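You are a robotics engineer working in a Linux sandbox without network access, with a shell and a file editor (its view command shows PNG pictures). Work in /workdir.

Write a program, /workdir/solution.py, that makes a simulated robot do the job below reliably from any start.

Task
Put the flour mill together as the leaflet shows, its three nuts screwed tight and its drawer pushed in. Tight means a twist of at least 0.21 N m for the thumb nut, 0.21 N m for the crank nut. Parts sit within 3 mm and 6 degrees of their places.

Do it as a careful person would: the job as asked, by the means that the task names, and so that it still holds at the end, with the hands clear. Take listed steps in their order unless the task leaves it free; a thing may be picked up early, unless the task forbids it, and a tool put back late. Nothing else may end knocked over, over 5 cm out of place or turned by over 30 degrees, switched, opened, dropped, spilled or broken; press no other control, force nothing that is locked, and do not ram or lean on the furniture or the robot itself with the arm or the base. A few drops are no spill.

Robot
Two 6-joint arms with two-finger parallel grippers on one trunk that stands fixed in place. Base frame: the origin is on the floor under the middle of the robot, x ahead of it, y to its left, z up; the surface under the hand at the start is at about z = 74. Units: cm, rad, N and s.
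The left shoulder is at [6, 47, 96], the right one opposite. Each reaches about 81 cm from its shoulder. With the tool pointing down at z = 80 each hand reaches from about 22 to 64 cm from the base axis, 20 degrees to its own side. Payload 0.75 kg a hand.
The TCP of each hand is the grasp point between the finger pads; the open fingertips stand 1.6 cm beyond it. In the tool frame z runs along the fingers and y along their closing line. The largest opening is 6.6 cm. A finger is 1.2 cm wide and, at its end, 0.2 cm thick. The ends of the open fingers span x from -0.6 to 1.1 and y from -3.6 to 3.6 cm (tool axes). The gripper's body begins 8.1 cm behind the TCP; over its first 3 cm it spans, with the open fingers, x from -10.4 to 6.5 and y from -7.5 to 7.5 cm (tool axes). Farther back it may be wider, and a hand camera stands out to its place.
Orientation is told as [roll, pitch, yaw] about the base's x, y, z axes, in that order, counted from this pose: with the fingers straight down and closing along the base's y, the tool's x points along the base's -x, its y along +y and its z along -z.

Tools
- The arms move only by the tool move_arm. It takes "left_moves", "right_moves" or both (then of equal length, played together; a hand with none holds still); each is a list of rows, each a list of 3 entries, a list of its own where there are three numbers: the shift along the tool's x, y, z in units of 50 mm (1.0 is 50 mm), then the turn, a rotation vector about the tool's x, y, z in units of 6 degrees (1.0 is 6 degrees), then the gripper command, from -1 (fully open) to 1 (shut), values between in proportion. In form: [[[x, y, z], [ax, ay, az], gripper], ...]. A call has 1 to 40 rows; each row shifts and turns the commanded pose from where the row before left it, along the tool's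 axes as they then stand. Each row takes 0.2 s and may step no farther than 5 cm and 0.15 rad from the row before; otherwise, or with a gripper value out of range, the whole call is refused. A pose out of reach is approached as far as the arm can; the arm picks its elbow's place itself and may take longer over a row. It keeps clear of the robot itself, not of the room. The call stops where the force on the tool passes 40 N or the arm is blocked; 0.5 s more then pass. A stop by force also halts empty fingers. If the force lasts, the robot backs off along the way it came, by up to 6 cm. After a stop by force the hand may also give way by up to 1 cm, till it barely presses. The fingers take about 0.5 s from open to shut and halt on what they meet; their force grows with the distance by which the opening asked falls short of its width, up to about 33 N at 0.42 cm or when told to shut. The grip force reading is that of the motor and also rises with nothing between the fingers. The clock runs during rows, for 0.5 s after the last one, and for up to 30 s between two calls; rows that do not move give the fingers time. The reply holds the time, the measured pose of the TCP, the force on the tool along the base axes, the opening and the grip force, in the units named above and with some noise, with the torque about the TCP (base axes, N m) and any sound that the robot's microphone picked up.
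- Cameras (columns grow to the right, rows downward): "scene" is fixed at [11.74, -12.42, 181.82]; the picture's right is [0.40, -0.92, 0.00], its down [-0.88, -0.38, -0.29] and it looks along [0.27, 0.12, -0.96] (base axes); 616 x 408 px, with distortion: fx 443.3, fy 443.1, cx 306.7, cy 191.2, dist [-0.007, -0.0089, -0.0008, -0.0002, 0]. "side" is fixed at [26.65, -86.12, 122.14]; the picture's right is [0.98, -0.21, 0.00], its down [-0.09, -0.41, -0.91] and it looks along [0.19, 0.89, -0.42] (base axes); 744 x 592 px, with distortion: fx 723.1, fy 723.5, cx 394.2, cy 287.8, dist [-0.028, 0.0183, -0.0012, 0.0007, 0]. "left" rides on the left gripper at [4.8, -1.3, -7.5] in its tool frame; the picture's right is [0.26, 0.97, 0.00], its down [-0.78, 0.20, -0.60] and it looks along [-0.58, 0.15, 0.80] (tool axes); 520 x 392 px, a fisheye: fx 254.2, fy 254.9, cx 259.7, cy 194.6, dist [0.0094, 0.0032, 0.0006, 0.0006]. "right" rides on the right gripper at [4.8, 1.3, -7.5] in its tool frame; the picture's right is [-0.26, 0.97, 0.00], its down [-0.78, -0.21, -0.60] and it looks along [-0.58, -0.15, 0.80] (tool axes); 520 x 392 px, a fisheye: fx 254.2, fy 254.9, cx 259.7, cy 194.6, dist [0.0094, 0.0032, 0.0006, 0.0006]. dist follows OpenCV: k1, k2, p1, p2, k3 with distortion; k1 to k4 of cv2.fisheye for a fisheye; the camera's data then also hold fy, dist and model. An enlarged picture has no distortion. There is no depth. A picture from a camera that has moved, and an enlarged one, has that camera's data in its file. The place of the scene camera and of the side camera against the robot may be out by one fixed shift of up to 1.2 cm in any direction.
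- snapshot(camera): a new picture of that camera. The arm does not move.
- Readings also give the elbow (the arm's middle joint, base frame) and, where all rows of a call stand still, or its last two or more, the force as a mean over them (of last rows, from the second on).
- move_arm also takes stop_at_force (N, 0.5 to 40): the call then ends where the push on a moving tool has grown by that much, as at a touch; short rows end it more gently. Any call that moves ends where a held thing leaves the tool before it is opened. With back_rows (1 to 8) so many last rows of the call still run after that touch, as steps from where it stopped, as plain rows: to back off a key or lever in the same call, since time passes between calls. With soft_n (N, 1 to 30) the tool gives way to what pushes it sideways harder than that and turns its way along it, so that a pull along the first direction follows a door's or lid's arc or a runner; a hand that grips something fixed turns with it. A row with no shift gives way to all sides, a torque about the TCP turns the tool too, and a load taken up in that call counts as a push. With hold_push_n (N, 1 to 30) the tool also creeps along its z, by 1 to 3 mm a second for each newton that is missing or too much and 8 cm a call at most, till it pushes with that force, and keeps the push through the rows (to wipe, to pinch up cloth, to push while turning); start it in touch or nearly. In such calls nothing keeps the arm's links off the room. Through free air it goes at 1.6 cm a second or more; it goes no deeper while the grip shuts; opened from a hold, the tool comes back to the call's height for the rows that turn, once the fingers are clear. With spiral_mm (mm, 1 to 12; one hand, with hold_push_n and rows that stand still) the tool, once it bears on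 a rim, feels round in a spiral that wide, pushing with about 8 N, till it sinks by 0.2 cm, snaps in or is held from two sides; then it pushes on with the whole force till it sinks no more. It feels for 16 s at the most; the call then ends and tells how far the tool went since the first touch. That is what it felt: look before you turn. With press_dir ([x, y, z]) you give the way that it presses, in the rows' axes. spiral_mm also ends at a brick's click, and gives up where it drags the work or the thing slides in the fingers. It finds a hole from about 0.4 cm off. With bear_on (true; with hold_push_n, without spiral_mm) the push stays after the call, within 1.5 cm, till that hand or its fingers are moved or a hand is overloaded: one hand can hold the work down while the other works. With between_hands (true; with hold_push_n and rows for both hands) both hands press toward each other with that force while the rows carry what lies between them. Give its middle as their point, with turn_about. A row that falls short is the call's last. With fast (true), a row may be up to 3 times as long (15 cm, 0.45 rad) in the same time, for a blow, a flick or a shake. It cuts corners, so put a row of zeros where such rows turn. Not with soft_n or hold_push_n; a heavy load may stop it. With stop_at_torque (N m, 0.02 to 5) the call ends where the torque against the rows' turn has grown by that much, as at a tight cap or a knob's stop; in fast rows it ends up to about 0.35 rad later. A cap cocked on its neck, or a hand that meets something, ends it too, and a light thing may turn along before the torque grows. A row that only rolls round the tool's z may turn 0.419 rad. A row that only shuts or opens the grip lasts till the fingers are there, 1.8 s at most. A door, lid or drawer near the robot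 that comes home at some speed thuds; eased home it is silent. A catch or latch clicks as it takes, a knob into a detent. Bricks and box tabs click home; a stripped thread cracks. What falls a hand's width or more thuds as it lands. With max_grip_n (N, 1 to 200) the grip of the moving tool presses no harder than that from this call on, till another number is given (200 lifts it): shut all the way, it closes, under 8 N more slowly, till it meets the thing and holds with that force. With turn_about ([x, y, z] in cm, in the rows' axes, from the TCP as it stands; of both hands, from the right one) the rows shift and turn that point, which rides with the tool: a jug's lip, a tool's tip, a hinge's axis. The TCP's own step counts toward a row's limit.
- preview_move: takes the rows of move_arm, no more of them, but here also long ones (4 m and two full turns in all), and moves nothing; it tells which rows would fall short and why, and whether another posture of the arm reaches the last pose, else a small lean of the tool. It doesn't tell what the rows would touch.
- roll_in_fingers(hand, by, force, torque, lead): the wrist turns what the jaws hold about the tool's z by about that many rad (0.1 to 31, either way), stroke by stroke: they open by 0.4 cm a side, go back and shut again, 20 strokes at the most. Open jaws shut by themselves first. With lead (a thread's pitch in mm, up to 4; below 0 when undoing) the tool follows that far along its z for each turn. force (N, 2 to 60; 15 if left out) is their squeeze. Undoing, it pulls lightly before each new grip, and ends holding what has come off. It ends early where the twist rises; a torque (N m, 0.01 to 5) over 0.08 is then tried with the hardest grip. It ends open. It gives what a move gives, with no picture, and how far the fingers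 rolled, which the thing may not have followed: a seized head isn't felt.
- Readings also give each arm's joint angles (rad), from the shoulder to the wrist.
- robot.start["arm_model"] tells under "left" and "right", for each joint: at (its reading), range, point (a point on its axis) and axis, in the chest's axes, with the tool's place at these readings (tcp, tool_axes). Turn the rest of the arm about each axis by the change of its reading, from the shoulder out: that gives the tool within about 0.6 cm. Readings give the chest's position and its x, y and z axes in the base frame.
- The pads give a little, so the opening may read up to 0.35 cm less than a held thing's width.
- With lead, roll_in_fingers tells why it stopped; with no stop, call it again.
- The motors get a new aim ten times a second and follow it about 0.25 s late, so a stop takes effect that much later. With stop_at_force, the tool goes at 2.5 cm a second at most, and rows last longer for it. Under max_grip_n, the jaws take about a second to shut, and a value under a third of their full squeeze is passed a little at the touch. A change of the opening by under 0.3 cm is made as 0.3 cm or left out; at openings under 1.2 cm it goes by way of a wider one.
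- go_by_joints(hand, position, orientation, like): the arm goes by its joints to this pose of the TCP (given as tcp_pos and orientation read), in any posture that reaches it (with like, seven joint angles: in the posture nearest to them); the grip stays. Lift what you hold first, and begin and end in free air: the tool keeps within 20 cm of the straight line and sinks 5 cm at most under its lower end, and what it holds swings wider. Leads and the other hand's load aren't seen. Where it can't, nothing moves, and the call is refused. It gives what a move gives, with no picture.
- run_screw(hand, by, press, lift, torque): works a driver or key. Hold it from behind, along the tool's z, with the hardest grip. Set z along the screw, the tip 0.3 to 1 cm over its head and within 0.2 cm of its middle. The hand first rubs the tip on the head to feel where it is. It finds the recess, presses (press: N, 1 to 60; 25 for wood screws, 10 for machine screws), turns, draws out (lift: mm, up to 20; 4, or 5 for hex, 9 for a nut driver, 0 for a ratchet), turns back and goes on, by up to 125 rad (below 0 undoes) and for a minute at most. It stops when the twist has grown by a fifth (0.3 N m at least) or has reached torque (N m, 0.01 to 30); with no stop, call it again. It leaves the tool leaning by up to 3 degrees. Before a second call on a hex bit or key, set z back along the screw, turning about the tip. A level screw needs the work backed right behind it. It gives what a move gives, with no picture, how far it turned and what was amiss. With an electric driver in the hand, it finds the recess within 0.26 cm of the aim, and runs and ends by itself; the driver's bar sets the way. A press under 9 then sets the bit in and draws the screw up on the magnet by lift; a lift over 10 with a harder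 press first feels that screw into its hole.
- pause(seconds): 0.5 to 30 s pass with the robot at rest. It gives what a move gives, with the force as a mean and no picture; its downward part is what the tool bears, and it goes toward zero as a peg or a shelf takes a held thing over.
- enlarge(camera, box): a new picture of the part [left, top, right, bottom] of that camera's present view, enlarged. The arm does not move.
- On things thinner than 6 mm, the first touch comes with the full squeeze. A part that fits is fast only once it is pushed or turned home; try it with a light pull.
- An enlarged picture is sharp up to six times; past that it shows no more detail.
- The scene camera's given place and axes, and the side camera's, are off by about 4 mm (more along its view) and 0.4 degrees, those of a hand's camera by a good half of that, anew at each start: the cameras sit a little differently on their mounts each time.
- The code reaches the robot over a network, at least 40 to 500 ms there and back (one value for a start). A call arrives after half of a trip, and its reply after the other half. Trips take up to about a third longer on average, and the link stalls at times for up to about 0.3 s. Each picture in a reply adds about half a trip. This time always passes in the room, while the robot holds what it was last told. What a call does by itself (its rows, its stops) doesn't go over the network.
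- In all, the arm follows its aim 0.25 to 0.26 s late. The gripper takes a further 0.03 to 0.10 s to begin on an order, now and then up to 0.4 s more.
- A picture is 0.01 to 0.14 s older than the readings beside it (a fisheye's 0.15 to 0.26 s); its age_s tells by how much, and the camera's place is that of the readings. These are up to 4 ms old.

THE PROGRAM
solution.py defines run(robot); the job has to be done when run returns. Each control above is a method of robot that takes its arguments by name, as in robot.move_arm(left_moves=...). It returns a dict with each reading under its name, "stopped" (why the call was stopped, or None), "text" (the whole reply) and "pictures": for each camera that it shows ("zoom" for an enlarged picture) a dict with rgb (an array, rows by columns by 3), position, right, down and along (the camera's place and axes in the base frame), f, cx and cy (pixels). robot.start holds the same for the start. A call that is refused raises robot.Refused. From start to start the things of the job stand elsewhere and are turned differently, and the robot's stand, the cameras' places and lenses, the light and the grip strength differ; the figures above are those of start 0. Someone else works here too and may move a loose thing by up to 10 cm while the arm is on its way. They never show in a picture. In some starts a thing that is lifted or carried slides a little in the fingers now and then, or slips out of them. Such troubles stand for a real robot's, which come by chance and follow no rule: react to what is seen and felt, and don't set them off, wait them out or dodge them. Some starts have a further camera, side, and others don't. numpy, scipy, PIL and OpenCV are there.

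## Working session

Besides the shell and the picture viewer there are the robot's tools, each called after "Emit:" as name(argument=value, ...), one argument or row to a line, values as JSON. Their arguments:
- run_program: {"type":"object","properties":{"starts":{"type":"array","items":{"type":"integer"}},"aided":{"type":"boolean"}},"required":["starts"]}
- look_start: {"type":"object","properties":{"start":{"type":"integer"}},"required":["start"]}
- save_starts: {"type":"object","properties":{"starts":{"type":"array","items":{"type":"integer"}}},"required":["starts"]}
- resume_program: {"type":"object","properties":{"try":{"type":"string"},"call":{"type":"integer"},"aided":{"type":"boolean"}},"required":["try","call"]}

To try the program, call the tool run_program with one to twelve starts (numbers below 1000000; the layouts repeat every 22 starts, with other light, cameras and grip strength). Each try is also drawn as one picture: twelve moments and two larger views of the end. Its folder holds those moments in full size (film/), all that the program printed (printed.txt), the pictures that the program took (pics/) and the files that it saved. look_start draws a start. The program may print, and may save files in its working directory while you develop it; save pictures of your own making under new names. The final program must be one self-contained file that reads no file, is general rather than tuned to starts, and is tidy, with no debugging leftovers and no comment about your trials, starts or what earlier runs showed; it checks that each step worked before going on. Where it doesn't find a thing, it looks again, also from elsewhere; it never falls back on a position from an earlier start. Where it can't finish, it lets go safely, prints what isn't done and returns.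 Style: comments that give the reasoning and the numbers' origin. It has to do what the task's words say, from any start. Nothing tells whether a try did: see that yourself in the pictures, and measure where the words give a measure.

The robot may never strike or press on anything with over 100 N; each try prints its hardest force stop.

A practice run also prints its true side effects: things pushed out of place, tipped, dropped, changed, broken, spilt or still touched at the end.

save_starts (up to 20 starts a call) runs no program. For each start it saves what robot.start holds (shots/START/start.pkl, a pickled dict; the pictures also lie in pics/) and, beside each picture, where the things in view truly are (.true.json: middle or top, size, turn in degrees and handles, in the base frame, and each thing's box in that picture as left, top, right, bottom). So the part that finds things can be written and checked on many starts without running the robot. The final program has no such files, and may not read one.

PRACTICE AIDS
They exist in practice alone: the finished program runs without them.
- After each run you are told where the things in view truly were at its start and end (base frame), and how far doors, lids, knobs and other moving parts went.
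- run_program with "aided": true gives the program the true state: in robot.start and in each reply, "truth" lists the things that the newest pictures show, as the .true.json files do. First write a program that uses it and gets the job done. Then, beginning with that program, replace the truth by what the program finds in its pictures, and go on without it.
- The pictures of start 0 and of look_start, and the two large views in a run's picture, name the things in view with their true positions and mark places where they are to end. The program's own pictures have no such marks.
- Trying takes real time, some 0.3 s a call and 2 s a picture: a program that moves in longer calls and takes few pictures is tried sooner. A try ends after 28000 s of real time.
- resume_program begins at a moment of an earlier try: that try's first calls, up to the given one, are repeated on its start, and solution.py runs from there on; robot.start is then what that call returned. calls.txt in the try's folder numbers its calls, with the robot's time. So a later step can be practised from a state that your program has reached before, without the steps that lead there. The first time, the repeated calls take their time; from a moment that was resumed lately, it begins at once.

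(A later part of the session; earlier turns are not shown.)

```bash
cd /workdir; ls runs | tail -30; grep -l stroke runs/*/log.txt; grep -E 'stroke|swing|#####.*nut' runs/052_start88/log.txt | awk '{print}' | grep -vE 'h (0\.[2-9]|1\.)' | cut -c1-140 | head -120
```

```text
048_start2
048_start3
048_start4
048_start5
048_start6
048_start7
048_start8
048_start9
049_start44
049_start45
049_start47
049_start50
049_start51
049_start52
049_start53
049_start57
050_start68
050_start70
050_start71
050_start76
050_start77
050_start78
050_start80
050_start81
050_start82
050_start85
050_start86
050_start87
051_start85
052_start88
runs/052_start88/log.txt
##### first thumb nut clock 719.2 cpu 61
   swing left [105.  75.  45.  15. -15.] idle [ 0.01 -0.04  0.09  0.04]
   stroke h 0.19 gap 2.48 twist 0.04 tight 0.00
   stroke h 0.16 gap 2.52 twist 0.06 tight 0.00
   stroke h 0.13 gap 2.66 twist 0.05 tight 0.00
   stroke h 0.12 gap 2.66 twist 0.07 tight 0.00
   stroke h 0.11 gap 2.66 twist 0.07 tight 0.00
   stroke h 0.10 gap 2.66 twist -0.03 tight 0.00
   stroke h 0.10 gap 2.66 twist 0.08 tight 0.00
   stroke h 0.09 gap 2.48 twist 0.04 tight 0.40
   stroke h 0.08 gap 2.63 twist 0.03 tight 0.40
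   stroke h 0.07 gap 2.63 twist 0.02 tight 0.40
   stroke h 0.06 gap 2.52 twist -0.04 tight 0.80
   stroke h 0.05 gap 2.52 twist 0.04 tight 1.20
##### second thumb nut clock 1004.8 cpu 69
   swing right [210.   176.25 142.5  108.75  75.  ] idle [0.1  0.02 0.05 0.07]
   stroke h 0.18 gap 2.48 twist 0.06 tight 0.00
   stroke h 0.13 gap 2.48 twist 0.02 tight 0.00
   stroke h 0.13 gap 2.48 twist 0.02 tight 0.00
   stroke h 0.12 gap 2.48 twist -0.01 tight 0.00
   stroke h 0.11 gap 2.48 twist 0.06 tight 0.00
   stroke h 0.10 gap 2.48 twist 0.06 tight 0.00
   stroke h 0.09 gap 2.48 twist 0.01 tight 0.00
   stroke h 0.08 gap 2.48 twist -0.04 tight 0.00
   stroke h 0.07 gap 2.48 twist 0.06 tight 0.00
   stroke h 0.06 gap 2.48 twist 0.02 tight 0.00
   stroke h 0.05 gap 2.52 twist -0.04 tight 0.00
   stroke h 0.04 gap 2.48 twist -0.01 tight 0.00
   stroke h 0.03 gap 2.48 twist 0.10 tight 0.00
   stroke h 0.02 gap 2.48 twist 0.25 tight 0.20
   stroke h 0.01 gap 2.56 twist 0.43 tight 1.52
##### crank nut clock 1377.4 cpu 86
   swing left [ 60.    18.75 -22.5 ] idle [-0.01  0.12]
   stroke h 0.19 gap 2.66 twist 0.00 tight 0.00
   stroke h 0.17 gap 2.70 twist -0.05 tight 0.00
   stroke h 0.15 gap 2.66 twist -0.07 tight 0.00
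   stroke h 0.13 gap 2.70 twist 0.01 tight 0.00
   stroke h 0.11 gap 2.70 twist 0.07 tight 0.00
   stroke h 0.10 gap 2.70 twist 0.00 tight 0.00
   stroke h 0.07 gap 2.70 twist 0.08 tight 0.00
   stroke h 0.06 gap 2.70 twist 0.05 tight 0.00
   stroke h 0.05 gap 2.70 twist 0.04 tight 0.00
   stroke h 0.04 gap 2.70 twist 0.04 tight 0.00
   stroke h 0.04 gap 2.70 twist 0.17 tight 0.00
   stroke h 0.02 gap 2.74 twist 0.42 tight 0.88
   stroke h 0.05 gap 2.70 twist 0.37 tight 1.56
```

```bash
cd /workdir; cat dev/lib.py dev/sol_whole.py dev/build.py dev/runsum.sh
```

```text
"""Development: loads src/*.py into one namespace, with logging hooks."""
import glob, os, pickle, sys, time, json
for _f in sorted(glob.glob('/workdir/src/*.py')): exec(compile(open(_f).read(),_f,'exec'))
np.set_printoptions(precision=2,suppress=True,linewidth=200)
cv2.setNumThreads(1)
NAMES={'flour mill base':'base','bushing':'bushing','spindle':'spindle','cone burr':'burr','burr housing':'housing','hopper':'hopper','spacer':'spacer','bridge bar':'bridge','crank':'crank','thumb nut':'thumb nut','crank nut':'crank nut','flour drawer':'drawer','mill parts board':'board'}
def true_pose(t):
    T=flat(t['centre'][0],t['centre'][1],t['foot_top_z'][0],t['yaw']*DEG)
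    if 'leaflet' in t['name'] and 'size' in t: T=T@pose((0,-1.4,0))
    return T@pose((-4.89,0,0)) if t['name']=='crank' else T
def draw(pic,items,gamma=0.6):
    im=np.uint8(255*(pic.rgb/255.)**gamma).copy()
    for px,col in items:
        for x,y in px: cv2.circle(im,(int(round(x*16)),int(round(y*16))),10,col,-1,cv2.LINE_AA,4)
    return im
class Counted:
    """Counts calls, keeps the newest truth."""
    def __init__(s,robot,n=0): s._r=robot; s.n=n; s.start=robot.start; s.Refused=robot.Refused; s.truth={}; s.clock=0
    def __getattr__(s,name):
        if name.startswith('_') or name in('seen','last_truth'): raise AttributeError(name)
        f=getattr(s._r,name)
        def call(**kw):
            s.n+=1; r=f(**kw); s.clock=r.get('clock',s.clock)
            if 'truth' in r: s.last_truth=r['truth']
            return r
        return call
    def __getstate__(s): return dict(n=s.n,start=None,truth={},clock=s.clock,seen=s.__dict__.get('seen',[]))
LOG=dict(fits=[],pic=None,n=0,robot=None,items=[],text=[])
_fit=fit
def flush():
    if LOG['pic'] is not None and LOG['items']:
        os.makedirs('ov',exist_ok=True); im=draw(LOG['pic'],LOG['items'])
        for k,t in enumerate(LOG['text']): cv2.putText(im,t,(3,12+13*k),0,0.42,(255,0,255),1,cv2.LINE_AA)
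        cv2.imwrite('ov/%04d.jpg'%LOG['n'],im[...,::-1])
    LOG['items']=[]; LOG['text']=[]
def prior_key(name): return LOG['n'],name
def fit(picture,mesh,T,prior,screens):
    t0=time.process_time(); m=_fit(picture,mesh,T,prior,screens)
    if LOG['robot'] is None: return m
    if picture is not LOG['pic']: flush(); LOG['pic']=picture; LOG['n']=LOG['robot'].n
    name=getattr(mesh,'name','fingers')
    if m is None: return m
    T1=T@twist(m.twist); p,d=outline(picture,mesh,T1,screens,5)
    if LOG.get('last')==prior_key(name) and LOG['items'] and m.support<LOG['sup']+0.04 and norm(T[:3,3]-LOG['T'][:3,3])<0.01: return m
    LOG['T']=T
    LOG['items'].append((picture.project(apply(T1,p)),(0,255,0) if m.support>0.3 else (255,0,0)))
    LOG['text'].append('%d %s sup %.2f odd %.1f'%(LOG['n'],name,m.support,m.oddness))
    print('   fit %d %-9s %s f%4d sup %.2f odd %.1f n %4d d'%(LOG['n'],name,picture.camera.name[:2],picture.f,m.support,m.oddness,m.count),np.r_[m.twist[:3]*10,m.twist[3:]/DEG].round(1),'%.2fs'%(time.process_time()-t0))
    LOG['last']=prior_key(name); LOG['sup']=m.support
    if m.support>0.25 and LOG.get('keep'):
        os.makedirs('fits',exist_ok=True)
        if picture.camera.arm: pickle.dump(dict(name=name,T=T1,prior=prior,screens=None if screens is None else screens.astype(np.float32),pic={k:getattr(picture,k) for k in ('f','fy','centre','model','dist','told')},png=cv2.imencode('.jpg',picture.rgb,[1,97])[1]),open('fits/%04d_%s.pkl'%(LOG['n'],name.replace(' ','')),'wb'))
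    return m
import atexit; atexit.register(flush)
def save(world,tag,**more):
    flush(); os.makedirs('state',exist_ok=True); n=world.robot.n
    pickle.dump((world,more),open('state/%04d_%s.pkl'%(n,tag),'wb')); print('== saved',n,tag,'clock',world.robot.clock)
def load(path,robot):
    world,more=pickle.load(open(path,'rb')); r=world.robot; r._r=robot; r.start=robot.start; r.Refused=robot.Refused; LOG['robot']=r
    for a in world.arms: a.take(robot.start) if a.side+'_tcp_pos' in robot.start else None
    return world,more
def show_truth(world,*things):
    tr=world.robot.snapshot(camera='side' if 'side' in world.cameras else 'scene').get('truth',[])
    for th in things:
        c=apply(th.pose,th.mesh.middle); cand=[t for t in tr if NAMES.get(t['name'])==th.kind]
        if not cand: print('   truth: no',th.kind); continue
        t=min(cand,key=lambda t:norm(c-t['centre'])); print('   truth',th.kind,t['centre'],'yaw',t['yaw'],'tilt',t['tilt'],'| belief',c,'yaw %.1f tilt %.1f'%(yaw_of(th.pose)/DEG,lean_of(th.pose)/DEG))

def note(*args):
    if args and isinstance(args[-1],World):
        w=args[-1]; tell_truth(); print(*args[:-1],'clock',getattr(w.robot,'clock',0),'cpu %.0f'%time.process_time(),flush=True)
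        if isinstance(w.robot,Counted): save(w,args[1].replace(' ','_'))
    else: print(*args,flush=True)
_add=World.add
def _named(self,kind,mesh):
    mesh.name=kind; return _add(self,kind,mesh)
World.add=_named
_joined=Mesh.joined
def _j(self,other,T):
    m=_joined(self,other,T); m.name='mill'; return m
Mesh.joined=_j
NAMES['flour mill leaflet']='leaflet'
def truth_find(w,truth=None):
    """Stand-in for find_all."""
    if w.things and all(t.known for t in w.things): return
    if truth is None:
        park(w,*[a for a in w.arms if not a.held])
        truth=w.robot.snapshot(camera='scene')['truth']
    truth=[t for t in truth if t['name'] in NAMES]
    if not w.things:
        if isinstance(w.robot,Counted): truth+=[t for t in w.robot.start['truth'] if t['name'] in NAMES and t['name'] not in [u['name'] for u in truth]]
        for t in truth: w.add(NAMES[t['name']],KINDS[NAMES[t['name']]].mesh())
        w.base=w.all('base')[0]
        if not w.all('leaflet'):
            b=[t for t in truth if NAMES[t['name']]=='base'][0]; w.add('leaflet',leaflet_mesh())
            truth.append(dict(name='flour mill leaflet',centre=[b['centre'][0]+17,b['centre'][1]-19,0],foot_top_z=[74,0],yaw=-90,tilt=0))
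    for th in w.things:
        if th.known: continue
        c=[t for t in truth if NAMES[t['name']]==th.kind and not any(o.known and norm(o.pose[:3,3]-true_pose(t)[:3,3])<1 for o in w.all(th.kind)) and t['foot_top_z'][0]<77]
        if not c or c[0]['tilt']>10: raise Trouble('truth: %s is lost %s'%(th.kind,c))
        th.reset(None,true_pose(c[0]),sigmas((.3,.3,.01),(.05,.05,1.5))); th.known=True
    if w.table is None: w.table=ConvexHull(np.concatenate([apply(t.pose,t.cloud)[:,:2] for t in w.things if t.kind!='leaflet']+[[(w.base.pose[0,3]+dx,w.base.pose[1,3]-60) for dx in (-15,10)]]))
if 'find_all' not in globals(): find_all=truth_find
def tell_truth():
    r=LOG['robot']
    if r is None or not hasattr(r,'seen'): return
    for t in r.__dict__.get('last_truth',[]):
        if t['name'] in NAMES and not any(u['name']==t['name'] and norm(np.subtract(u['centre'],t['centre']))<0.3 and abs(u['tilt']-t['tilt'])<3 for u in r.seen):
            print('      truth:',t['name'],t['centre'],'yaw',t['yaw'],'tilt',t['tilt'])
    r.seen=[u for u in r.seen if u['name'] not in [t['name'] for t in r.__dict__.get('last_truth',[])]]+r.__dict__.get('last_truth',[])
def _trouble(s,*a):
    Exception.__init__(s,*a); r=LOG['robot']
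    if r is not None and 'out of the' not in a[0]: print('!!',a[0],'call',r.n,'clock',r.clock,flush=True); tell_truth()
Trouble.__init__=_trouble
def whole(robot):
    r=Counted(robot); LOG['robot']=r; r.seen=list(robot.start.get('truth',[])); t0=time.process_time()
    logged(r,lambda:lib_run(r))
def logged(r,f):
    import traceback
    out=sys.stdout; sys.stdout=open('log.txt','w',buffering=1); t0=time.process_time()
    try: f()
    except BaseException: traceback.print_exc(file=sys.stdout)
    flush(); print('calls',r.n,'clock',r.clock,'cpu %.0f'%(time.process_time()-t0)); sys.stdout.close(); sys.stdout=out
    print(*[l[:150] for l in open('log.txt').read().splitlines() if not l.startswith('   fit')][-2:],sep='\n')
lib_run=run
def _hold_repr(h):
    z=h.hand[:3,2]; tilt=math.acos(np.clip(-z[2],-1,1)); head=math.atan2(z[1],z[0]) if tilt>0.01 else 0
    return '(%d,%d%s toll %.1f)'%(round(head/DEG),round(tilt/DEG),'' if h.hand[2,0]<0.01 else ' up',h.toll)
Hold.__repr__=_hold_repr
Thing.fell=False; Thing.not_at=[]
import sys; sys.path.insert(0,'/workdir/dev')
import lib
run=lib.whole
"""src/*.py -> one file, without the note(...) lines."""
import ast, glob, sys
text = "\n\n\n".join(open(f).read().strip("\n") for f in sorted(glob.glob('/workdir/src/*.py'))) + "\n"
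lines = text.split("\n")
drop = set()
for node in ast.walk(ast.parse(text)):
    if isinstance(node, ast.Expr) and isinstance(node.value, ast.Call) and getattr(node.value.func, 'id', '') == 'note':
        drop |= set(range(node.lineno - 1, node.end_lineno))
text = "\n".join(l for k, l in enumerate(lines) if k not in drop)
compile(text, 'solution.py', 'exec')
assert 'note(' not in text
out = sys.argv[1] if len(sys.argv) > 1 else '/workdir/solution.py'
open(out, 'w').write(text)
print(out, len(text.split("\n")), 'lines')
for d in runs/$1_start*; do echo "== $d"; grep -E '!!|base move|aside|front|redness|Stopped|put together|Error|Traceback|^calls|trying again' $d/log.txt | grep -v 'trying again' | cut -c1-110 | sed 's/^ *//; s/Not done: \([a-z ]*\).*/at \1/; s/  */ /g; s/\(redness [-0-9.]* [-0-9.na]\{1,5\}\)[0-9]* \([-0-9.na]\{1,5\}\)[0-9]*/\1 \2/' | tr '\n' ';'; echo; done
```

```bash
cd /workdir; cat dev/ed.py; cat src/10_math.py | head -60; cat src/60_world.py
```

```text
def sub(f,a,b,n=1):
    f='/workdir/src/'+f if not f.startswith('/') else f
    s=open(f).read(); assert s.count(a)>=1,(f,a); open(f,'w').write(s.replace(a,b) if n==0 else s.replace(a,b,n))
import collections
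import contextlib
import functools
import itertools
import math

import cv2
import numpy as np
from scipy.spatial import ConvexHull, cKDTree

# ---------------------------------------------------------------------------
# Poses: 4 x 4 matrices, in cm and rad
# ---------------------------------------------------------------------------

DEG = math.pi / 180
UP = np.array([0.0, 0.0, 1.0])
FINGERS_DOWN = np.diag([-1.0, 1.0, -1.0])  # the tool's axes at roll = pitch = yaw = 0
TABLE = 74.0                               # the table top's height, from the task


def norm(v):
    return float(np.linalg.norm(v))


def unit(v):
    v = np.asarray(v, float)
    return v / np.maximum(np.linalg.norm(v, axis=-1, keepdims=True), 1e-12)


def wrap(angle, period=2 * math.pi):
    return (angle + period / 2) % period - period / 2


def rot(vector):
    return cv2.Rodrigues(np.asarray(vector, float))[0]


def rot_vector(R):
    sine = np.array([R[2, 1] - R[1, 2], R[0, 2] - R[2, 0], R[1, 0] - R[0, 1]]) / 2
    cosine = (R[0, 0] + R[1, 1] + R[2, 2] - 1) / 2
    if cosine < -0.9:
        return cv2.Rodrigues(np.ascontiguousarray(R[:3, :3]))[0].ravel()
    size = norm(sine)
    return sine if size < 1e-9 else sine * (math.atan2(size, cosine) / size)


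def pose(place=(0, 0, 0), R=None):
    T = np.eye(4)
    T[:3, 3] = place
    if R is not None:
        T[:3, :3] = R
    return T


def flat(x, y, z, yaw=0.0):
    """The pose of something that stands upright."""
    return pose((x, y, z), rot((0, 0, yaw)))


def inverse(T):
# ---------------------------------------------------------------------------
# Seeing: fitting the shapes to pictures, and keeping track of everything
# ---------------------------------------------------------------------------

def search(picture, points, directions, T, root):
    """The twist, within the prior whose root is given, at which the edges match the picture best.

    All shifts in the picture are tried at once, for a few steps along the two ways in which the
    prior changes the outline most.
    """
    pixels, normals = in_picture(picture, T, points, directions)
    flow = np.stack([pixel_slopes(picture, T, points, np.tile(axis, (len(points), 1))) @ root
                     for axis in np.eye(2)], 1)
    shift = flow.mean(0)
    spread = shift @ shift.T + np.eye(2)
    _, size, modes = np.linalg.svd(np.einsum("nk,nkj->nj", normals, flow - shift), full_matrices=False)
    size /= math.sqrt(len(points))
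    reach = min(3.5 * math.sqrt(np.linalg.eigvalsh(spread)[1]), 0.6 * picture.width)
    if reach < 5 and size[0] < 1.5:
        return np.zeros(6), 1
    shrink = int(np.clip(max(reach / 30, size[0] / 4, size[1] / 2) + 1, 1, max(1, pixels.std(0).min() / 6)))
    counts = [min(int(2.5 * s / (2.0 * shrink) + 0.5), most) for s, most in zip(size, (7, 2))]
    few = slice(None, None, len(points) // 200 + 1)
    best = -np.inf, None
    for a, b in itertools.product(*[np.linspace(-2.5, 2.5, 2 * n + 1) if n else (0,) for n in counts]):
        trial, turned = in_picture(picture, T @ twist(root @ (a * modes[0] + b * modes[1])), points, directions)
        trial += pixels.mean(0) - trial.mean(0)
        scores, steps = slide_scores(picture, trial[few], turned[few], reach, shrink)
        grid = np.stack(np.meshgrid(steps, steps), -1)
        scores = scores - 0.003 * (a * a + b * b + (grid @ np.linalg.inv(spread) * grid).sum(-1))
        if scores.max() > best[0]:
            best = scores.max(), trial + grid.reshape(-1, 2)[scores.argmax()]
    x = np.zeros(6)
    A = flow.reshape(-1, 6) / (shrink * math.sqrt(len(points) / 20))
    for _ in range(3):
        rest = best[1] - picture.project(apply(T @ twist(root @ x), points))
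        x += np.linalg.solve(A.T @ A + np.eye(6), A.T @ rest.ravel() / (shrink * math.sqrt(len(points) / 20)) - x)
    return root @ x, shrink


Match = collections.namedtuple("Match", "twist slopes surprise support oddness count")


def fit(picture, mesh, T, prior, screens):
    """Fit a mesh, expected at T in the camera's axes. None if too little of it is in view."""
    root = np.linalg.cholesky(prior + np.diag(sigmas(0.003, 0.01) ** 2))
    scale = picture.f / norm(apply(T, mesh.middle))          # pixels to the cm
    spacing = float(np.clip(0.1 * scale, 2.0, 5.0))
    points, directions = outline(picture, mesh, T, screens, spacing)
    if len(points) < 20:
        return None
    x, shrink = search(picture, points, directions, T, root)
    fine = max(0.8, 0.012 * scale)                           # the shapes are good to about 0.12 mm
    stiffness = np.linalg.inv(root @ root.T)
    for sigma in np.geomspace(max(2.0 * shrink, 2.2 * fine), fine, 4):
        start = T @ twist(x)
        points, directions = outline(picture, mesh, start, screens, spacing)
        if len(points) < 20:
            return None
        pixels, normals = in_picture(picture, start, points, directions)
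        offsets, clearness = picture.edges_across(pixels, normals, max(4.0, 3 * sigma))
        J, change = pixel_slopes(picture, start, points, normals), np.zeros(6)
        for _ in range(4):
            found, sure = snap(offsets, clearness, J @ change, sigma)
            # Neighbours err alike: all points together count as 30 independent ones at most.
            weights = sure * min(0.3, 30 / (sure.sum() + 1e-9)) / min(sigma, 2 * fine) ** 2
            H, g = J.T @ (J * weights[:, None]), J.T @ (weights * found)
            change = np.linalg.solve(H + stiffness, g - stiffness @ x)
        before, x = x, untwist(twist(x) @ twist(change))
    values, vectors = np.linalg.eigh(root.T @ H @ root)
    values = np.sqrt(np.maximum(values, 1e-9))
    A = (vectors * values).T @ np.linalg.inv(root)
    surprise = A @ (x - change) + (vectors / values).T @ root.T @ g
    return Match(x, A, surprise, float(sure.mean()), math.sqrt(x @ stiffness @ x), len(points))


def merit(match):
    """The share of the edges that were found, less a toll for a pose that is far from the expected one."""
    return match.support - 0.03 * max(0.0, match.oddness - 3.5)


class Thing(Frame):
    def __init__(self, belief, kind, mesh):
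        super().__init__(belief, None, np.eye(4), np.ones(6))
        self.kind, self.mesh, self.cloud = kind, mesh, mesh.cloud(0.45)
        self.known = False
        self.fell = False         # so it may lie on any side
        self.not_at = []          # poses at which a close look has not found it
        self.support = 0.0        # the share of its edges that the last picture showed
        self.tightness = 0.0      # of a nut


class Camera(Frame):
    def __init__(self, belief, name, data, arm=None):
        self.name, self.lens, self.arm = name, Picture(data), arm
        if arm:
            self.told = inverse(shifted(chain(arm.q)[0], arm.shoulder)) @ self.lens.told
            super().__init__(belief, arm, self.told, sigmas((0.16, 0.16, 0.3), 0.25))
        else:
            super().__init__(belief, None, self.lens.told, sigmas((0.6, 0.6, 0.9), 0.45))


ON_TABLE = sigmas((0.02, 0.02, 0.01), (0.05, 0.05, 0.1))


class World:
    def __init__(self, robot):
        self.robot, self.belief = robot, Belief()
        self.arms = [Arm(robot, self.belief, side) for side in ("left", "right")]
        self.cameras = {name: Camera(self.belief, name, data, next((a for a in self.arms if a.side == name), None))
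                        for name, data in robot.start["pictures"].items()}
        self.things, self.base = [], None
        self.table = None                 # the hull of all that has been seen to stand on it
        self.fence = np.zeros((0, 3))     # beyond it stand other people's things

    def add(self, kind, mesh):
        self.things.append(Thing(self.belief, kind, mesh))
        return self.things[-1]

    def absorb(self, part):
        """A part that sits for good becomes a piece of the mill."""
        self.base.mesh = self.base.mesh.joined(part.mesh, part.local)
        self.base.cloud = np.concatenate([self.base.cloud, apply(part.local, part.cloud)])
        self.things.remove(part)

    def all(self, kind):
        return [thing for thing in self.things if thing.kind == kind]

    def loose(self):
        return [thing for thing in self.things if thing.parent is None and KINDS[thing.kind].holds]

    def missing(self):
        return [thing for thing in self.things if not thing.known]

    def on_table(self, points, margin=2.0):
        return (points @ self.table.equations[:, :2].T + self.table.equations[:, 2]).max() < margin

    def other(self, arm):
        return self.arms[arm is self.arms[0]]

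    def shoot(self, name, points=None, border=0.0):
        """A new picture; given points in the room, an enlargement of where they are (None if out of view)."""
        camera = self.cameras[name]
        lens = camera.lens
        for arm in self.arms:
            arm.settle()
        if points is None:
            data = self.robot.snapshot(camera=name)["pictures"][name]
        else:
            seen = apply(inverse(camera.pose), points)
            pixels = lens.project(seen)
            inside = (seen[:, 2] > 0) & lens.holds(pixels, 0)
            if inside.sum() < 5:
                return None
            pad = border * lens.f / np.linalg.norm(seen[inside], axis=1).min() + 2
            low, high = pixels[inside].min(0) - pad, pixels[inside].max(0) + pad
            half = np.maximum((high - low) / 2, lens.height / 12)   # sharp up to six times
            box = np.clip([(low + high) / 2 - half, (low + high) / 2 + half], 0, (lens.width, lens.height))
            if lens.model == "fisheye" and half.max() > 150:  # hardly larger than the whole picture
                return self.shoot(name)
            data = self.robot.enlarge(camera=name, box=[int(round(v)) for v in box.ravel()])["pictures"]["zoom"]
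        picture = Picture(data)
        picture.camera = camera
        if camera.arm:
            camera.arm.read(picture.told @ inverse(camera.told))
        return picture

    def screens(self, camera, thing):
        """The triangles of all that may hide the thing, in the camera's axes."""
        view = inverse(camera.pose)
        middle = apply(view @ thing.pose, thing.mesh.middle)
        pieces = [(t.mesh, t.pose) for t in self.things if t.known and t is not thing]
        for arm in self.arms:
            pieces.append((finger_mesh(round(arm.gap, 2)), arm.pose))
            if arm is not camera.arm:
                pieces += [(arm.palm, arm.pose), (link_mesh(arm.q), pose(arm.shoulder))]
        triangles = [apply(view, SHELF.triangles)] if camera.pose[0, 3] < SHELF_X + 2 else [np.zeros((0, 3, 3))]
        for mesh, T in pieces:
            centre = apply(view @ T, mesh.middle)
            share = np.clip(centre @ middle / (middle @ middle), 0, 1)
            if norm(centre - share * middle) < mesh.radius + thing.mesh.radius + 2:
                triangles.append(apply(view @ T, mesh.triangles))
        return np.concatenate(triangles)

    def match(self, picture, thing, wider=None):
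        T, J = thing.seen_from(picture.camera)
        prior = J @ self.belief.cov @ J.T
        if wider is not None:
            prior = prior + thing.wander(wider)
        return fit(picture, thing.mesh, T, prior, self.screens(picture.camera, thing))

    def see(self, picture, thing, moves=()):
        """Take in what the picture shows of the thing. False if it is not there, None if out of view.

        `moves` are spreads, ever wider, by which it may have moved unseen. One of them is taken
        where it explains the picture clearly better.
        """
        best, moved = self.match(picture, thing) if picture else None, None
        if best is None:
            return None
        for spread in moves:
            if merit(best) > 0.68:    # as good as it gets
                break
            other = self.match(picture, thing, spread)
            if other and merit(other) > merit(best) + 0.05:
                best, moved = other, spread
        if merit(best) < 0.36:     # a glimpse of an edge proves nothing
            return False if best.count > 60 else None
        if moved is not None:
            thing.loosen(moved)
        self.accept(picture, thing, best)
        return True

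    def accept(self, picture, thing, match):
        self.belief.update(match.slopes @ thing.seen_from(picture.camera)[1], match.surprise, np.eye(6))
        thing.support = match.support

    def close_up(self, name, *things, border=0.8):
        return self.shoot(name, np.concatenate([apply(t.pose, t.cloud[::5]) for t in things]), border)

    def look(self, name, thing, moves=(), border=0.8):
        return self.see(self.close_up(name, thing, border=border), thing, moves)

    def set_camera(self, arm):
        """Learn how the hand's camera sits on its mount from where it sees the fingers."""
        camera = self.cameras[arm.side]
        for opening in (WIDEST, 3.0):
            arm.grip(opening)
            picture = self.shoot(arm.side, apply(arm.pose, block((-1, 1.3), (-opening / 2 - 0.7, opening / 2 + 0.7), (-1.5, 1.6))))
            T = inverse(camera.local)
            J = np.zeros((6, len(self.belief.cov)))
            J[:, camera.index] = -adjoint(camera.local)
            match = fit(picture, finger_mesh(round(arm.gap, 2), -2.5), T, J @ self.belief.cov @ J.T, None)
            if match and match.support > 0.3:
                self.belief.update(match.slopes @ J, match.surprise, np.eye(6))
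```

```bash
cd /workdir; cat src/75_parts.py; cat src/88_base.py
```

```text
# ---------------------------------------------------------------------------
# The parts, and how they are held
# ---------------------------------------------------------------------------

class Hold:
    """The tool's pose in a part's axes, the part's width between the pads, and a toll for a poorer hold."""

    def __init__(self, hand, width, toll):
        self.hand, self.width, self.toll = hand, width, toll
        self.opening = min(width + 1.5, WIDEST)
        self.tips = apply(hand, block(FINGER[-1][1:3], (-self.opening / 2, self.opening / 2), (TIP,)))


def pinches(spot, width, tilts, headings=range(0, 360, 15)):
    """Holds across a part, the fingers' lowest corner level with `spot`.

    A tilted hand reaches farther, and its camera sees the part's foot; the best tilt comes first.
    The more it is tilted, the farther ahead the corner goes, or a round part would be squeezed out.
    """
    found = []
    for heading, tilt in itertools.product(headings, tilts):
        R = tool_axes(heading * DEG, tilt * DEG)
        corner = apply(flat(*spot, heading * DEG), (tilt / 70 - 0.49, 0, 0))
        found.append(Hold(pose(corner - R @ CORNER, R), width, 0.15 * tilts.index(tilt)))
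    return found


def wall_pinches(swings):
    """The hopper is too wide for the hand: one finger goes inside its funnel, along the wall's slope."""
    found = []
    for roll, swing in itertools.product((90, -90), swings):
        R = tool_axes(0, 35.5 * DEG, roll * DEG) @ rot((0, swing * DEG, 0))
        found.append(Hold(pose((-3.28, 0, 3.4) - R @ PAD, R), 0.5, abs(swing) / 50))
    return found


def grabs(spot, width, headings=(0,)):
    """Makeshift holds from all round, the fingertips `depth` beyond a spot; for a part that lies awkwardly."""
    found = []
    for heading, tilt, roll, depth in itertools.product(headings, range(0, 181, 10), (0, 180), (0.6, 0.25)):
        R = tool_axes(heading * DEG, tilt * DEG, roll * DEG)
        found.append(Hold(pose(spot - R @ (PAD_X, 0, TIP - depth), R), width, 2.2 - 2 * depth))
    return found


Kind = collections.namedtuple("Kind", "mesh fold holds makeshifts", defaults=((), ()))
ROUND = 24       # fold: in how many turns about its axis a part looks the same
KINDS = {
    "base": Kind(base_mesh, 1),
    "board": Kind(board_mesh, 2),
    "leaflet": Kind(leaflet_mesh, 1),
    "bushing": Kind(bushing_mesh, ROUND, pinches((0, 0, 1.17), 2.6, (35, 42, 25, 15), (0,)), grabs((0, 0, 1.17), 2.6)),
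    "spindle": Kind(spindle_mesh, 4, pinches((0, 0, 7.8), 1.0, (42, 35, 50, 25)),
                    grabs((0, 0, 6.8), 1.0, range(0, 90, 10))),
    "burr": Kind(burr_mesh, 4, pinches((0, 0, 2.3), 2.4, (35, 42, 48)), grabs((0, 0, 2.75), 2.4, range(0, 90, 15))),
    "housing": Kind(housing_mesh, 2, pinches((0, 0, 2.6), 5.8, (42, 35, 48, 25, 12)),
                    grabs((0, 0, 2.8), 5.8, range(0, 180, 15))),
    "hopper": Kind(hopper_mesh, ROUND, wall_pinches((0, 20, -20)), wall_pinches((35, -35)) + grabs((0, 0, 1.3), 5.36)),
    "spacer": Kind(spacer_mesh, ROUND, pinches((0, 0, 6.1), 1.6, (42, 35, 50, 25), (0,)), grabs((0, 0, 4.9), 1.6)),
    "bridge": Kind(bridge_mesh, 2, pinches((0, 0, 0.1), 3.0, (35, 25, 42, 15, 47), (0,))),
    # Held by its knob, the crank would pivot unless the fingers close about along its arm.
    "crank": Kind(crank_mesh, 1, pinches((2.3, 0, 1.0), 1.3, (30, 36, 22, 42, 12, 0), (0, 180)),
                  grabs((CRANK_ARM, 0, 4.6), 2.6, (60, 90, 120, 240, 270, 300))),
    "thumb nut": Kind(thumb_nut_mesh, ROUND, pinches((0.05, 0, 0.42), 2.7, (35, 42, 25, 15), (0,)),
                      grabs((0, 0, 0.72), 2.7)),
    "crank nut": Kind(crank_nut_mesh, 8, pinches((0.05, 0.02, 1.3), 2.9, (35, 42, 25, 15), (22.5,)),
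                      grabs((0, 0, 1.6), 2.9, (0, 22.5))),
    "drawer": Kind(drawer_mesh, 1, pinches((0, -0.6, 2.9), 5.8, (35, 30, 25, 42, 12, 0), (90, 270)),
                   grabs((0, 0.5, 2.4), 5.8, (90, 270))
                   + [hold for x in (-1.5, 1.5) for hold in grabs((x, -3.425, 3.8), 0.77, (0, 180))]),
}
HOVER = 6.0      # from this far back along the fingers the hand's camera has a part in the middle of its view


def is_toppled(T):
    return lean_of(T) > 12 * DEG


def turns(fold):
    return [k * 2 * math.pi / fold for k in range(fold)]


@functools.lru_cache(None)
def toppled_poses(kind):
    """How a part can lie other than on its foot: on those faces of its hull that are under its centre."""
    mesh, fold = KINDS[kind].mesh(), KINDS[kind].fold
    faces, centre = ConvexHull(mesh.triangles.reshape(-1, 3)).equations, mesh.cloud(0.2).mean(0)
    heights, found = -faces @ (*centre, 1), []
    for k in np.argsort(heights):
        down, lean = faces[k, :3], math.acos(np.clip(-faces[k, 2], -1, 1))
        steady = (faces @ (*centre + heights[k] * down, 1)).max() < 0.01 and heights[k] < heights.min() + 3.5
        on_foot = lean < 20 * DEG or lean > 160 * DEG and kind in ("spacer", "bridge")     # these have two
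        # A part that is round, or nearly so, lies alike on all sides.
        alike = np.array([turn_z(turn) @ down for turn in turns(fold if fold < 4 else 72)])
        if steady and not on_foot and all((alike @ -T[2, :3]).max() < math.cos(12 * DEG) for T in found):
            R = rot(lean * unit(np.cross(down, -UP) + (1e-9, 0, 0)))
            found.append(pose(-R @ mesh.middle * (1, 1, 0) - faces[k, 3] * UP, R))
    return found


def attitudes(thing, step, upright=True, toppled=False):
    """The poses of a thing that rests with its middle over the origin, about `step` rad apart."""
    fold = 2 if thing.kind == "base" else KINDS[thing.kind].fold      # from above the base's ends look alike
    rests = [pose(-thing.mesh.middle * (1, 1, 0))] * upright + (toppled_poses(thing.kind) if toppled else [])
    found = []
    for T in rests:
        period = 2 * math.pi if abs(T[2, 2]) < 0.99 else 0.1 * step if fold == ROUND else 2 * math.pi / fold - 0.01
        found += [flat(0, 0, 0, yaw) @ T for yaw in np.arange(0, period, step)]
    return found


def backed(T, by):
    return T @ pose((0, 0, -by))


def posture(arm, poses):
    """The angles for these poses and their comfort, 0 at best; None if one is out of reach."""
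    if max(norm(backed(T, LINKS[2])[:3, 3] - arm.shoulder) for T in poses) > LINKS[:2].sum() + 2:
        return None
    path = []
    for T in poses:
        path.append(arm.angles_for(T))
        if path[-1] is None:
            return None
    q = np.array(path)
    elbow = q[:, 2].min()     # at 0.4 rad it has 1.2 cm of reach to spare
    return -(3 * max(0.0, 0.7 - elbow) + 10 * max(0.0, 0.4 - elbow) + 3 * max(0.0, 0.7 - q[:, 4].min())
             + 0.2 * np.abs(q[:, 3]).max() ** 2 + 0.05 * np.abs(q[:, 5]).max() ** 2), path


def ease(space, poses, gap, found=None):
    """How well the hand fares in these poses: 0 at best, None where it cannot be."""
    found = found or posture(space.arm, poses)
    if not found:
        return None
    room = 2.0
    for T, q in zip(poses, found[1]):
        room = min(room, space.hand_room(T, q, gap, most=2.0, low=1.0))
        if room < 0.45:
            return None
    return found[0] - (2.0 - room) ** 2 / 2


def clear_of(mesh, holds):
    """Those of the holds at which the open hand is clear of the rest of the part."""
    own = cKDTree(mesh.cloud(0.3))
    palm = np.concatenate([palm_mesh(side).cloud(0.8) for side in (1.3, -1.3)])
    return [hold for hold in holds
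            if all(own.query(apply(hold.hand, cloud), distance_upper_bound=1)[0].min() > room
                   for cloud, room in ((finger_cloud(hold.opening), 0.25), (palm, 0.6)))]


@functools.lru_cache(None)
def holds_of(kind, makeshift=False):
    if makeshift:
        return holds_of(kind) + clear_of(KINDS[kind].mesh(), KINDS[kind].makeshifts)
    return clear_of(KINDS[kind].mesh(), KINDS[kind].holds)


def options(space, thing, T, holds, clear, fold=None):
    """For each hold, the best ease of it where the part has the pose T, and the part's turn for that.

    The hand has to come from above, along its fingers, and to carry the part along the shift `clear`.
    """
    turned = [(turn, spun(T, turn)) for turn in turns(fold or KINDS[thing.kind].fold)]
    floor = apply(T, thing.cloud)[:, 2].min() + 0.12 if is_toppled(T) else -np.inf
    found = {}
    for hold in holds:
        ways = []
        for turn, part in turned:
            hand = part @ hold.hand
            if hand[2, 2] < -0.45 and apply(part, hold.tips)[:, 2].min() > floor:
                poses = [shifted(hand, clear), hand, backed(hand, HOVER), backed(hand, HOVER / 2), shifted(hand, clear / 2)]
                angles = posture(space.arm, poses)
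                if angles:
                    ways.append((angles, poses, turn))
        for angles, poses, turn in sorted(ways, key=lambda way: -way[0][0]):
            if hold in found and found[hold][0] >= angles[0] - hold.toll:     # the rest cannot be better
                break
            worth = ease(space, poses, hold.opening, angles)
            if worth is not None and space.hand_room(poses[1], angles[1][1], hold.width, low=1.0) > 0.45:     # also when shut
                found[hold] = max(found.get(hold, (-np.inf,)), (worth - hold.toll, turn))
    return found
# ---------------------------------------------------------------------------
# Moving the base. It is too heavy to lift, but slides when led by a stud.
# ---------------------------------------------------------------------------

STUD_WIDTH = 0.65
STUD_HOLDS = pinches((0, 0, PLATE_TOP + 2.5), 2.5, (42, 35, 50))     # opened wide, for the base is seen from afar only
STRENGTH = 7.5     # N m about its waist; beyond that an arm gives way so far that it counts as blocked
Move = collections.namedtuple("Move", "poses holds force")
FOOT = np.array(block(np.linspace(-8.5, 8.5, 18), np.linspace(-6.2, 6.2, 13), (0,)))
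RUN_IN = np.array(block((-4, 0, 4), np.linspace(-22, -7, 6), (0,)))     # the drawer's
# The steps that leave the wrist the least choice: where it may be, in the base's axes, and how far
# from a shoulder that may lie (cm, seen from above) with the elbow still bent by half a radian.
WRISTS = [([(0, 14.9, 0), (0, -14.9, 0)], 55.8),      # housing
          ([(14.6, 0, 0), (-14.6, 0, 0)], 55.8),      # bridge
          ([(STUD_X, 0, 0)], 70.0), ([(-STUD_X, 0, 0)], 70.0),     # spacers, from any side
          ([(0, -20, 0)], 57.0)]                      # drawer


def footprint(thing):
    """The thing seen from above, as far as it is lower than the base's top."""
    cloud = apply(thing.pose, thing.cloud)
    return cKDTree(cloud[cloud[:, 2] < TABLE + 8, :2])


def crowds(outline, points, room):
    return outline.query(points[:, :2], distance_upper_bound=room)[0].min() < room


def awkwardness(world, T, fixtures):
    """How badly the base stands at T: mostly the cm by which the work lies beyond easy reach."""
    shoulders = np.array([arm.shoulder[:2] for arm in world.arms])

    def far(points):
        return np.linalg.norm(apply(T, points)[:, None, :2] - shoulders, axis=2)

    over = sum(max(0.0, far(points).min() - most) for points, most in WRISTS)
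    over += np.maximum(far([(0, 0, 0)]) - 69.5, 0).sum()     # the crank's nut takes both hands
    over += 2 * max(0.0, SHELF_X + 1 - apply(T, (0, -24.3, 0))[0])     # the hand's camera, as it brings the drawer
    return over + 20 * any(crowds(outline, apply(T, RUN_IN), 1.5) for outline in fixtures)


@functools.lru_cache(None)
def base_moves():
    """The moves in the base's own axes, with the holds that can lead it so, and the force that it takes.

    One stud is led at a set angle to the studs' line; the other follows like a bicycle's rear wheel.
    The pads would slip, so the stud has to go the way they close. The base slides at 18 N, and pivots at 10.
    """
    moves = []
    for side in (-1, 1):
        holds = clear_of(base_mesh(), [Hold(shifted(hold.hand, (side * STUD_X, 0, 0)), hold.width, hold.toll)
                                       for hold in STUD_HOLDS])
        for steer in np.arange(-120, 121, 30) * DEG:
            motion = side * np.array([math.cos(steer), math.sin(steer), 0])
            stud = pose((side * STUD_X, 0, 0))
            step = stud @ flat(*1.5 * motion, 1.5 * math.sin(steer) / (2 * STUD_X)) @ inverse(stud)
            askew = {hold: 1 - abs(hold.hand[:3, 1] @ motion) for hold in holds}
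            apt = [Hold(hold.hand, hold.width, hold.toll + 8 * askew[hold]) for hold in holds if askew[hold] < 0.15]
            force = motion * math.hypot(18 * math.cos(steer), 10 * math.sin(steer))
            moves += [Move([np.linalg.matrix_power(step, k) for k in range(count + 1)], apt, force)
                      for count in (2, 3, 4, 5, 6, 8, 10)]
    return moves


def stud_hold(room, start, move, strength):
    """The best (ease, arm, hold) to make this move from this pose of the base, or None."""
    plans = []
    for (arm, space), hold in itertools.product(room.items(), move.holds):
        hands = [start @ T @ hold.hand for T in move.poses]
        strain = max(abs(np.cross(hands[k][:3, 3] - arm.shoulder, (start @ move.poses[k])[:3, :3] @ move.force)[2]) / 100
                     for k in (0, -1))
        worth = None if strain > strength else ease(space, [backed(hands[-1], 3.0), backed(hands[0], HOVER), *hands], hold.opening)
        if worth is not None and worth > -2.5:
            plans.append((worth - hold.toll, arm, hold))
    return max(plans, key=lambda plan: plan[0], default=None)


def next_move(world, strength):
    """The first of the one or two moves that help most for their trouble; or None.

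    With it come the parts that are in its way, and the ground that both moves sweep.
    """
    base, moves = world.base, base_moves()
    loose = {t: footprint(t) for t in world.loose() if apply(t.pose, t.cloud)[:, 2].min() < TABLE + 0.2}
    fixtures = [footprint(t) for t in world.things if t.kind in ("board", "leaflet")]
    room, now = spaces(world, base, *loose), awkwardness(world, base.pose, fixtures)

    def toll(k):
        return 0.8 + 0.05 * len(moves[k].poses)

    @functools.lru_cache(None)
    def end(chain):
        return end(chain[:-1]) @ moves[chain[-1]].poses[-1] if chain else base.pose

    @functools.lru_cache(None)
    def in_the_way(chain):
        """The parts that the last move of the chain would meet; None if it cannot be made."""
        start, move = end(chain[:-1]), moves[chain[-1]]
        swept = np.concatenate([apply(start @ T, FOOT) for T in move.poses[1:]])
        if world.on_table(swept[:, :2]) and not any(crowds(outline, swept, 0.8) for outline in fixtures):
            if stud_hold(room, start, move, strength):
                return frozenset(t for t, outline in loose.items() if crowds(outline, swept, 0.8))
        return None

    firsts = [(k,) for k in range(len(moves)) if now > 1.0 and in_the_way((k,)) is not None]
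    chains = firsts + [first + (k,) for first in firsts for k in range(len(moves))]
    best = now, None
    for cost, chain in sorted((awkwardness(world, end(chain), fixtures) + sum(map(toll, chain)), chain) for chain in chains):
        if cost < best[0] and in_the_way(chain) is not None:
            best = min(best, (cost + 0.4 * len(in_the_way(chain[:1]) | in_the_way(chain)), chain), key=lambda pair: pair[0])
    if best[1] is None:
        return None
    note('base move', round(now, 1), round(best[0], 1), *[np.r_[end(best[1][:k + 1])[:2, 3], yaw_of(end(best[1][:k + 1])) / DEG] for k in range(len(best[1]))], [t.kind for t in in_the_way(best[1][:1])])
    ground = [apply(end(best[1][:k]) @ T, FOOT) for k, number in enumerate(best[1]) for T in moves[number].poses]
    return moves[best[1][0]], in_the_way(best[1][:1]), ground


def lead(arm, before, after, push):
    """Take the gripped stud from one pose of the hand to the next. Returns the push (N) that this took."""
    forward = unit(apply(after, PAD) - apply(before, PAD))
    while push < 30 and has_width(arm, STUD_WIDTH):
        arm.follow(arm.line(after, 0.6), False, push * forward, PAD)
        behind = arm.miss(after, PAD)[:3] @ forward
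        note('   drag', round(push), round(behind, 2), arm.gap, arm.reply[arm.side + "_ft_force"])
        push += float(np.clip(3 * behind, -3, 4))
        if behind < 0.8:
            return push
    raise Trouble("the base does not slide")


def drag(world, arm, hold, move):
    """Lead the base along, as far as the arm gets; then find it anew. False if the arm was not up to it."""
    base = world.base
    park(world, world.other(arm))
    reach_for(world, arm, base, hold)
    shut_on(arm, base, STUD_WIDTH)
    path, push, done = [base.pose @ T for T in move.poses], 4.0, False
    with contextlib.suppress(Trouble):
        for before, after in zip(path, path[1:]):
            if arm.angles_for(after @ hold.hand, 0.05) is None:
                break
            push = lead(arm, before @ hold.hand, after @ hold.hand, push)
            base.reset(None, after, PUSHED[1])
        done = True
    arm.relax()
    withdraw(arm, hold.opening)
    park(world, arm)
    base.known = False
    find_all(world)
    return done


def place_base(world):
    """Where the base stands too far off for one arm, or with its opening turned away, move it first."""
    strength = STRENGTH
    for _ in range(6):
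        found = next_move(world, strength)
        if not found:
            return
        move, in_the_way, ground = found
        for thing in sorted(in_the_way, key=lambda thing: -thing.mesh.middle[2]):
            while crowds(footprint(thing), np.concatenate(ground), 0.8):
                if not set_aside(world, thing, ground):
                    raise Trouble(f"the {thing.kind} is in the base's way")
        plan = stud_hold(spaces(world, world.base), world.base.pose, move, 1.05 * strength)
        if not plan:
            raise Trouble("no hand can get at the base's studs")
        if not drag(world, *plan[1:], move):
            strength *= 0.8
```

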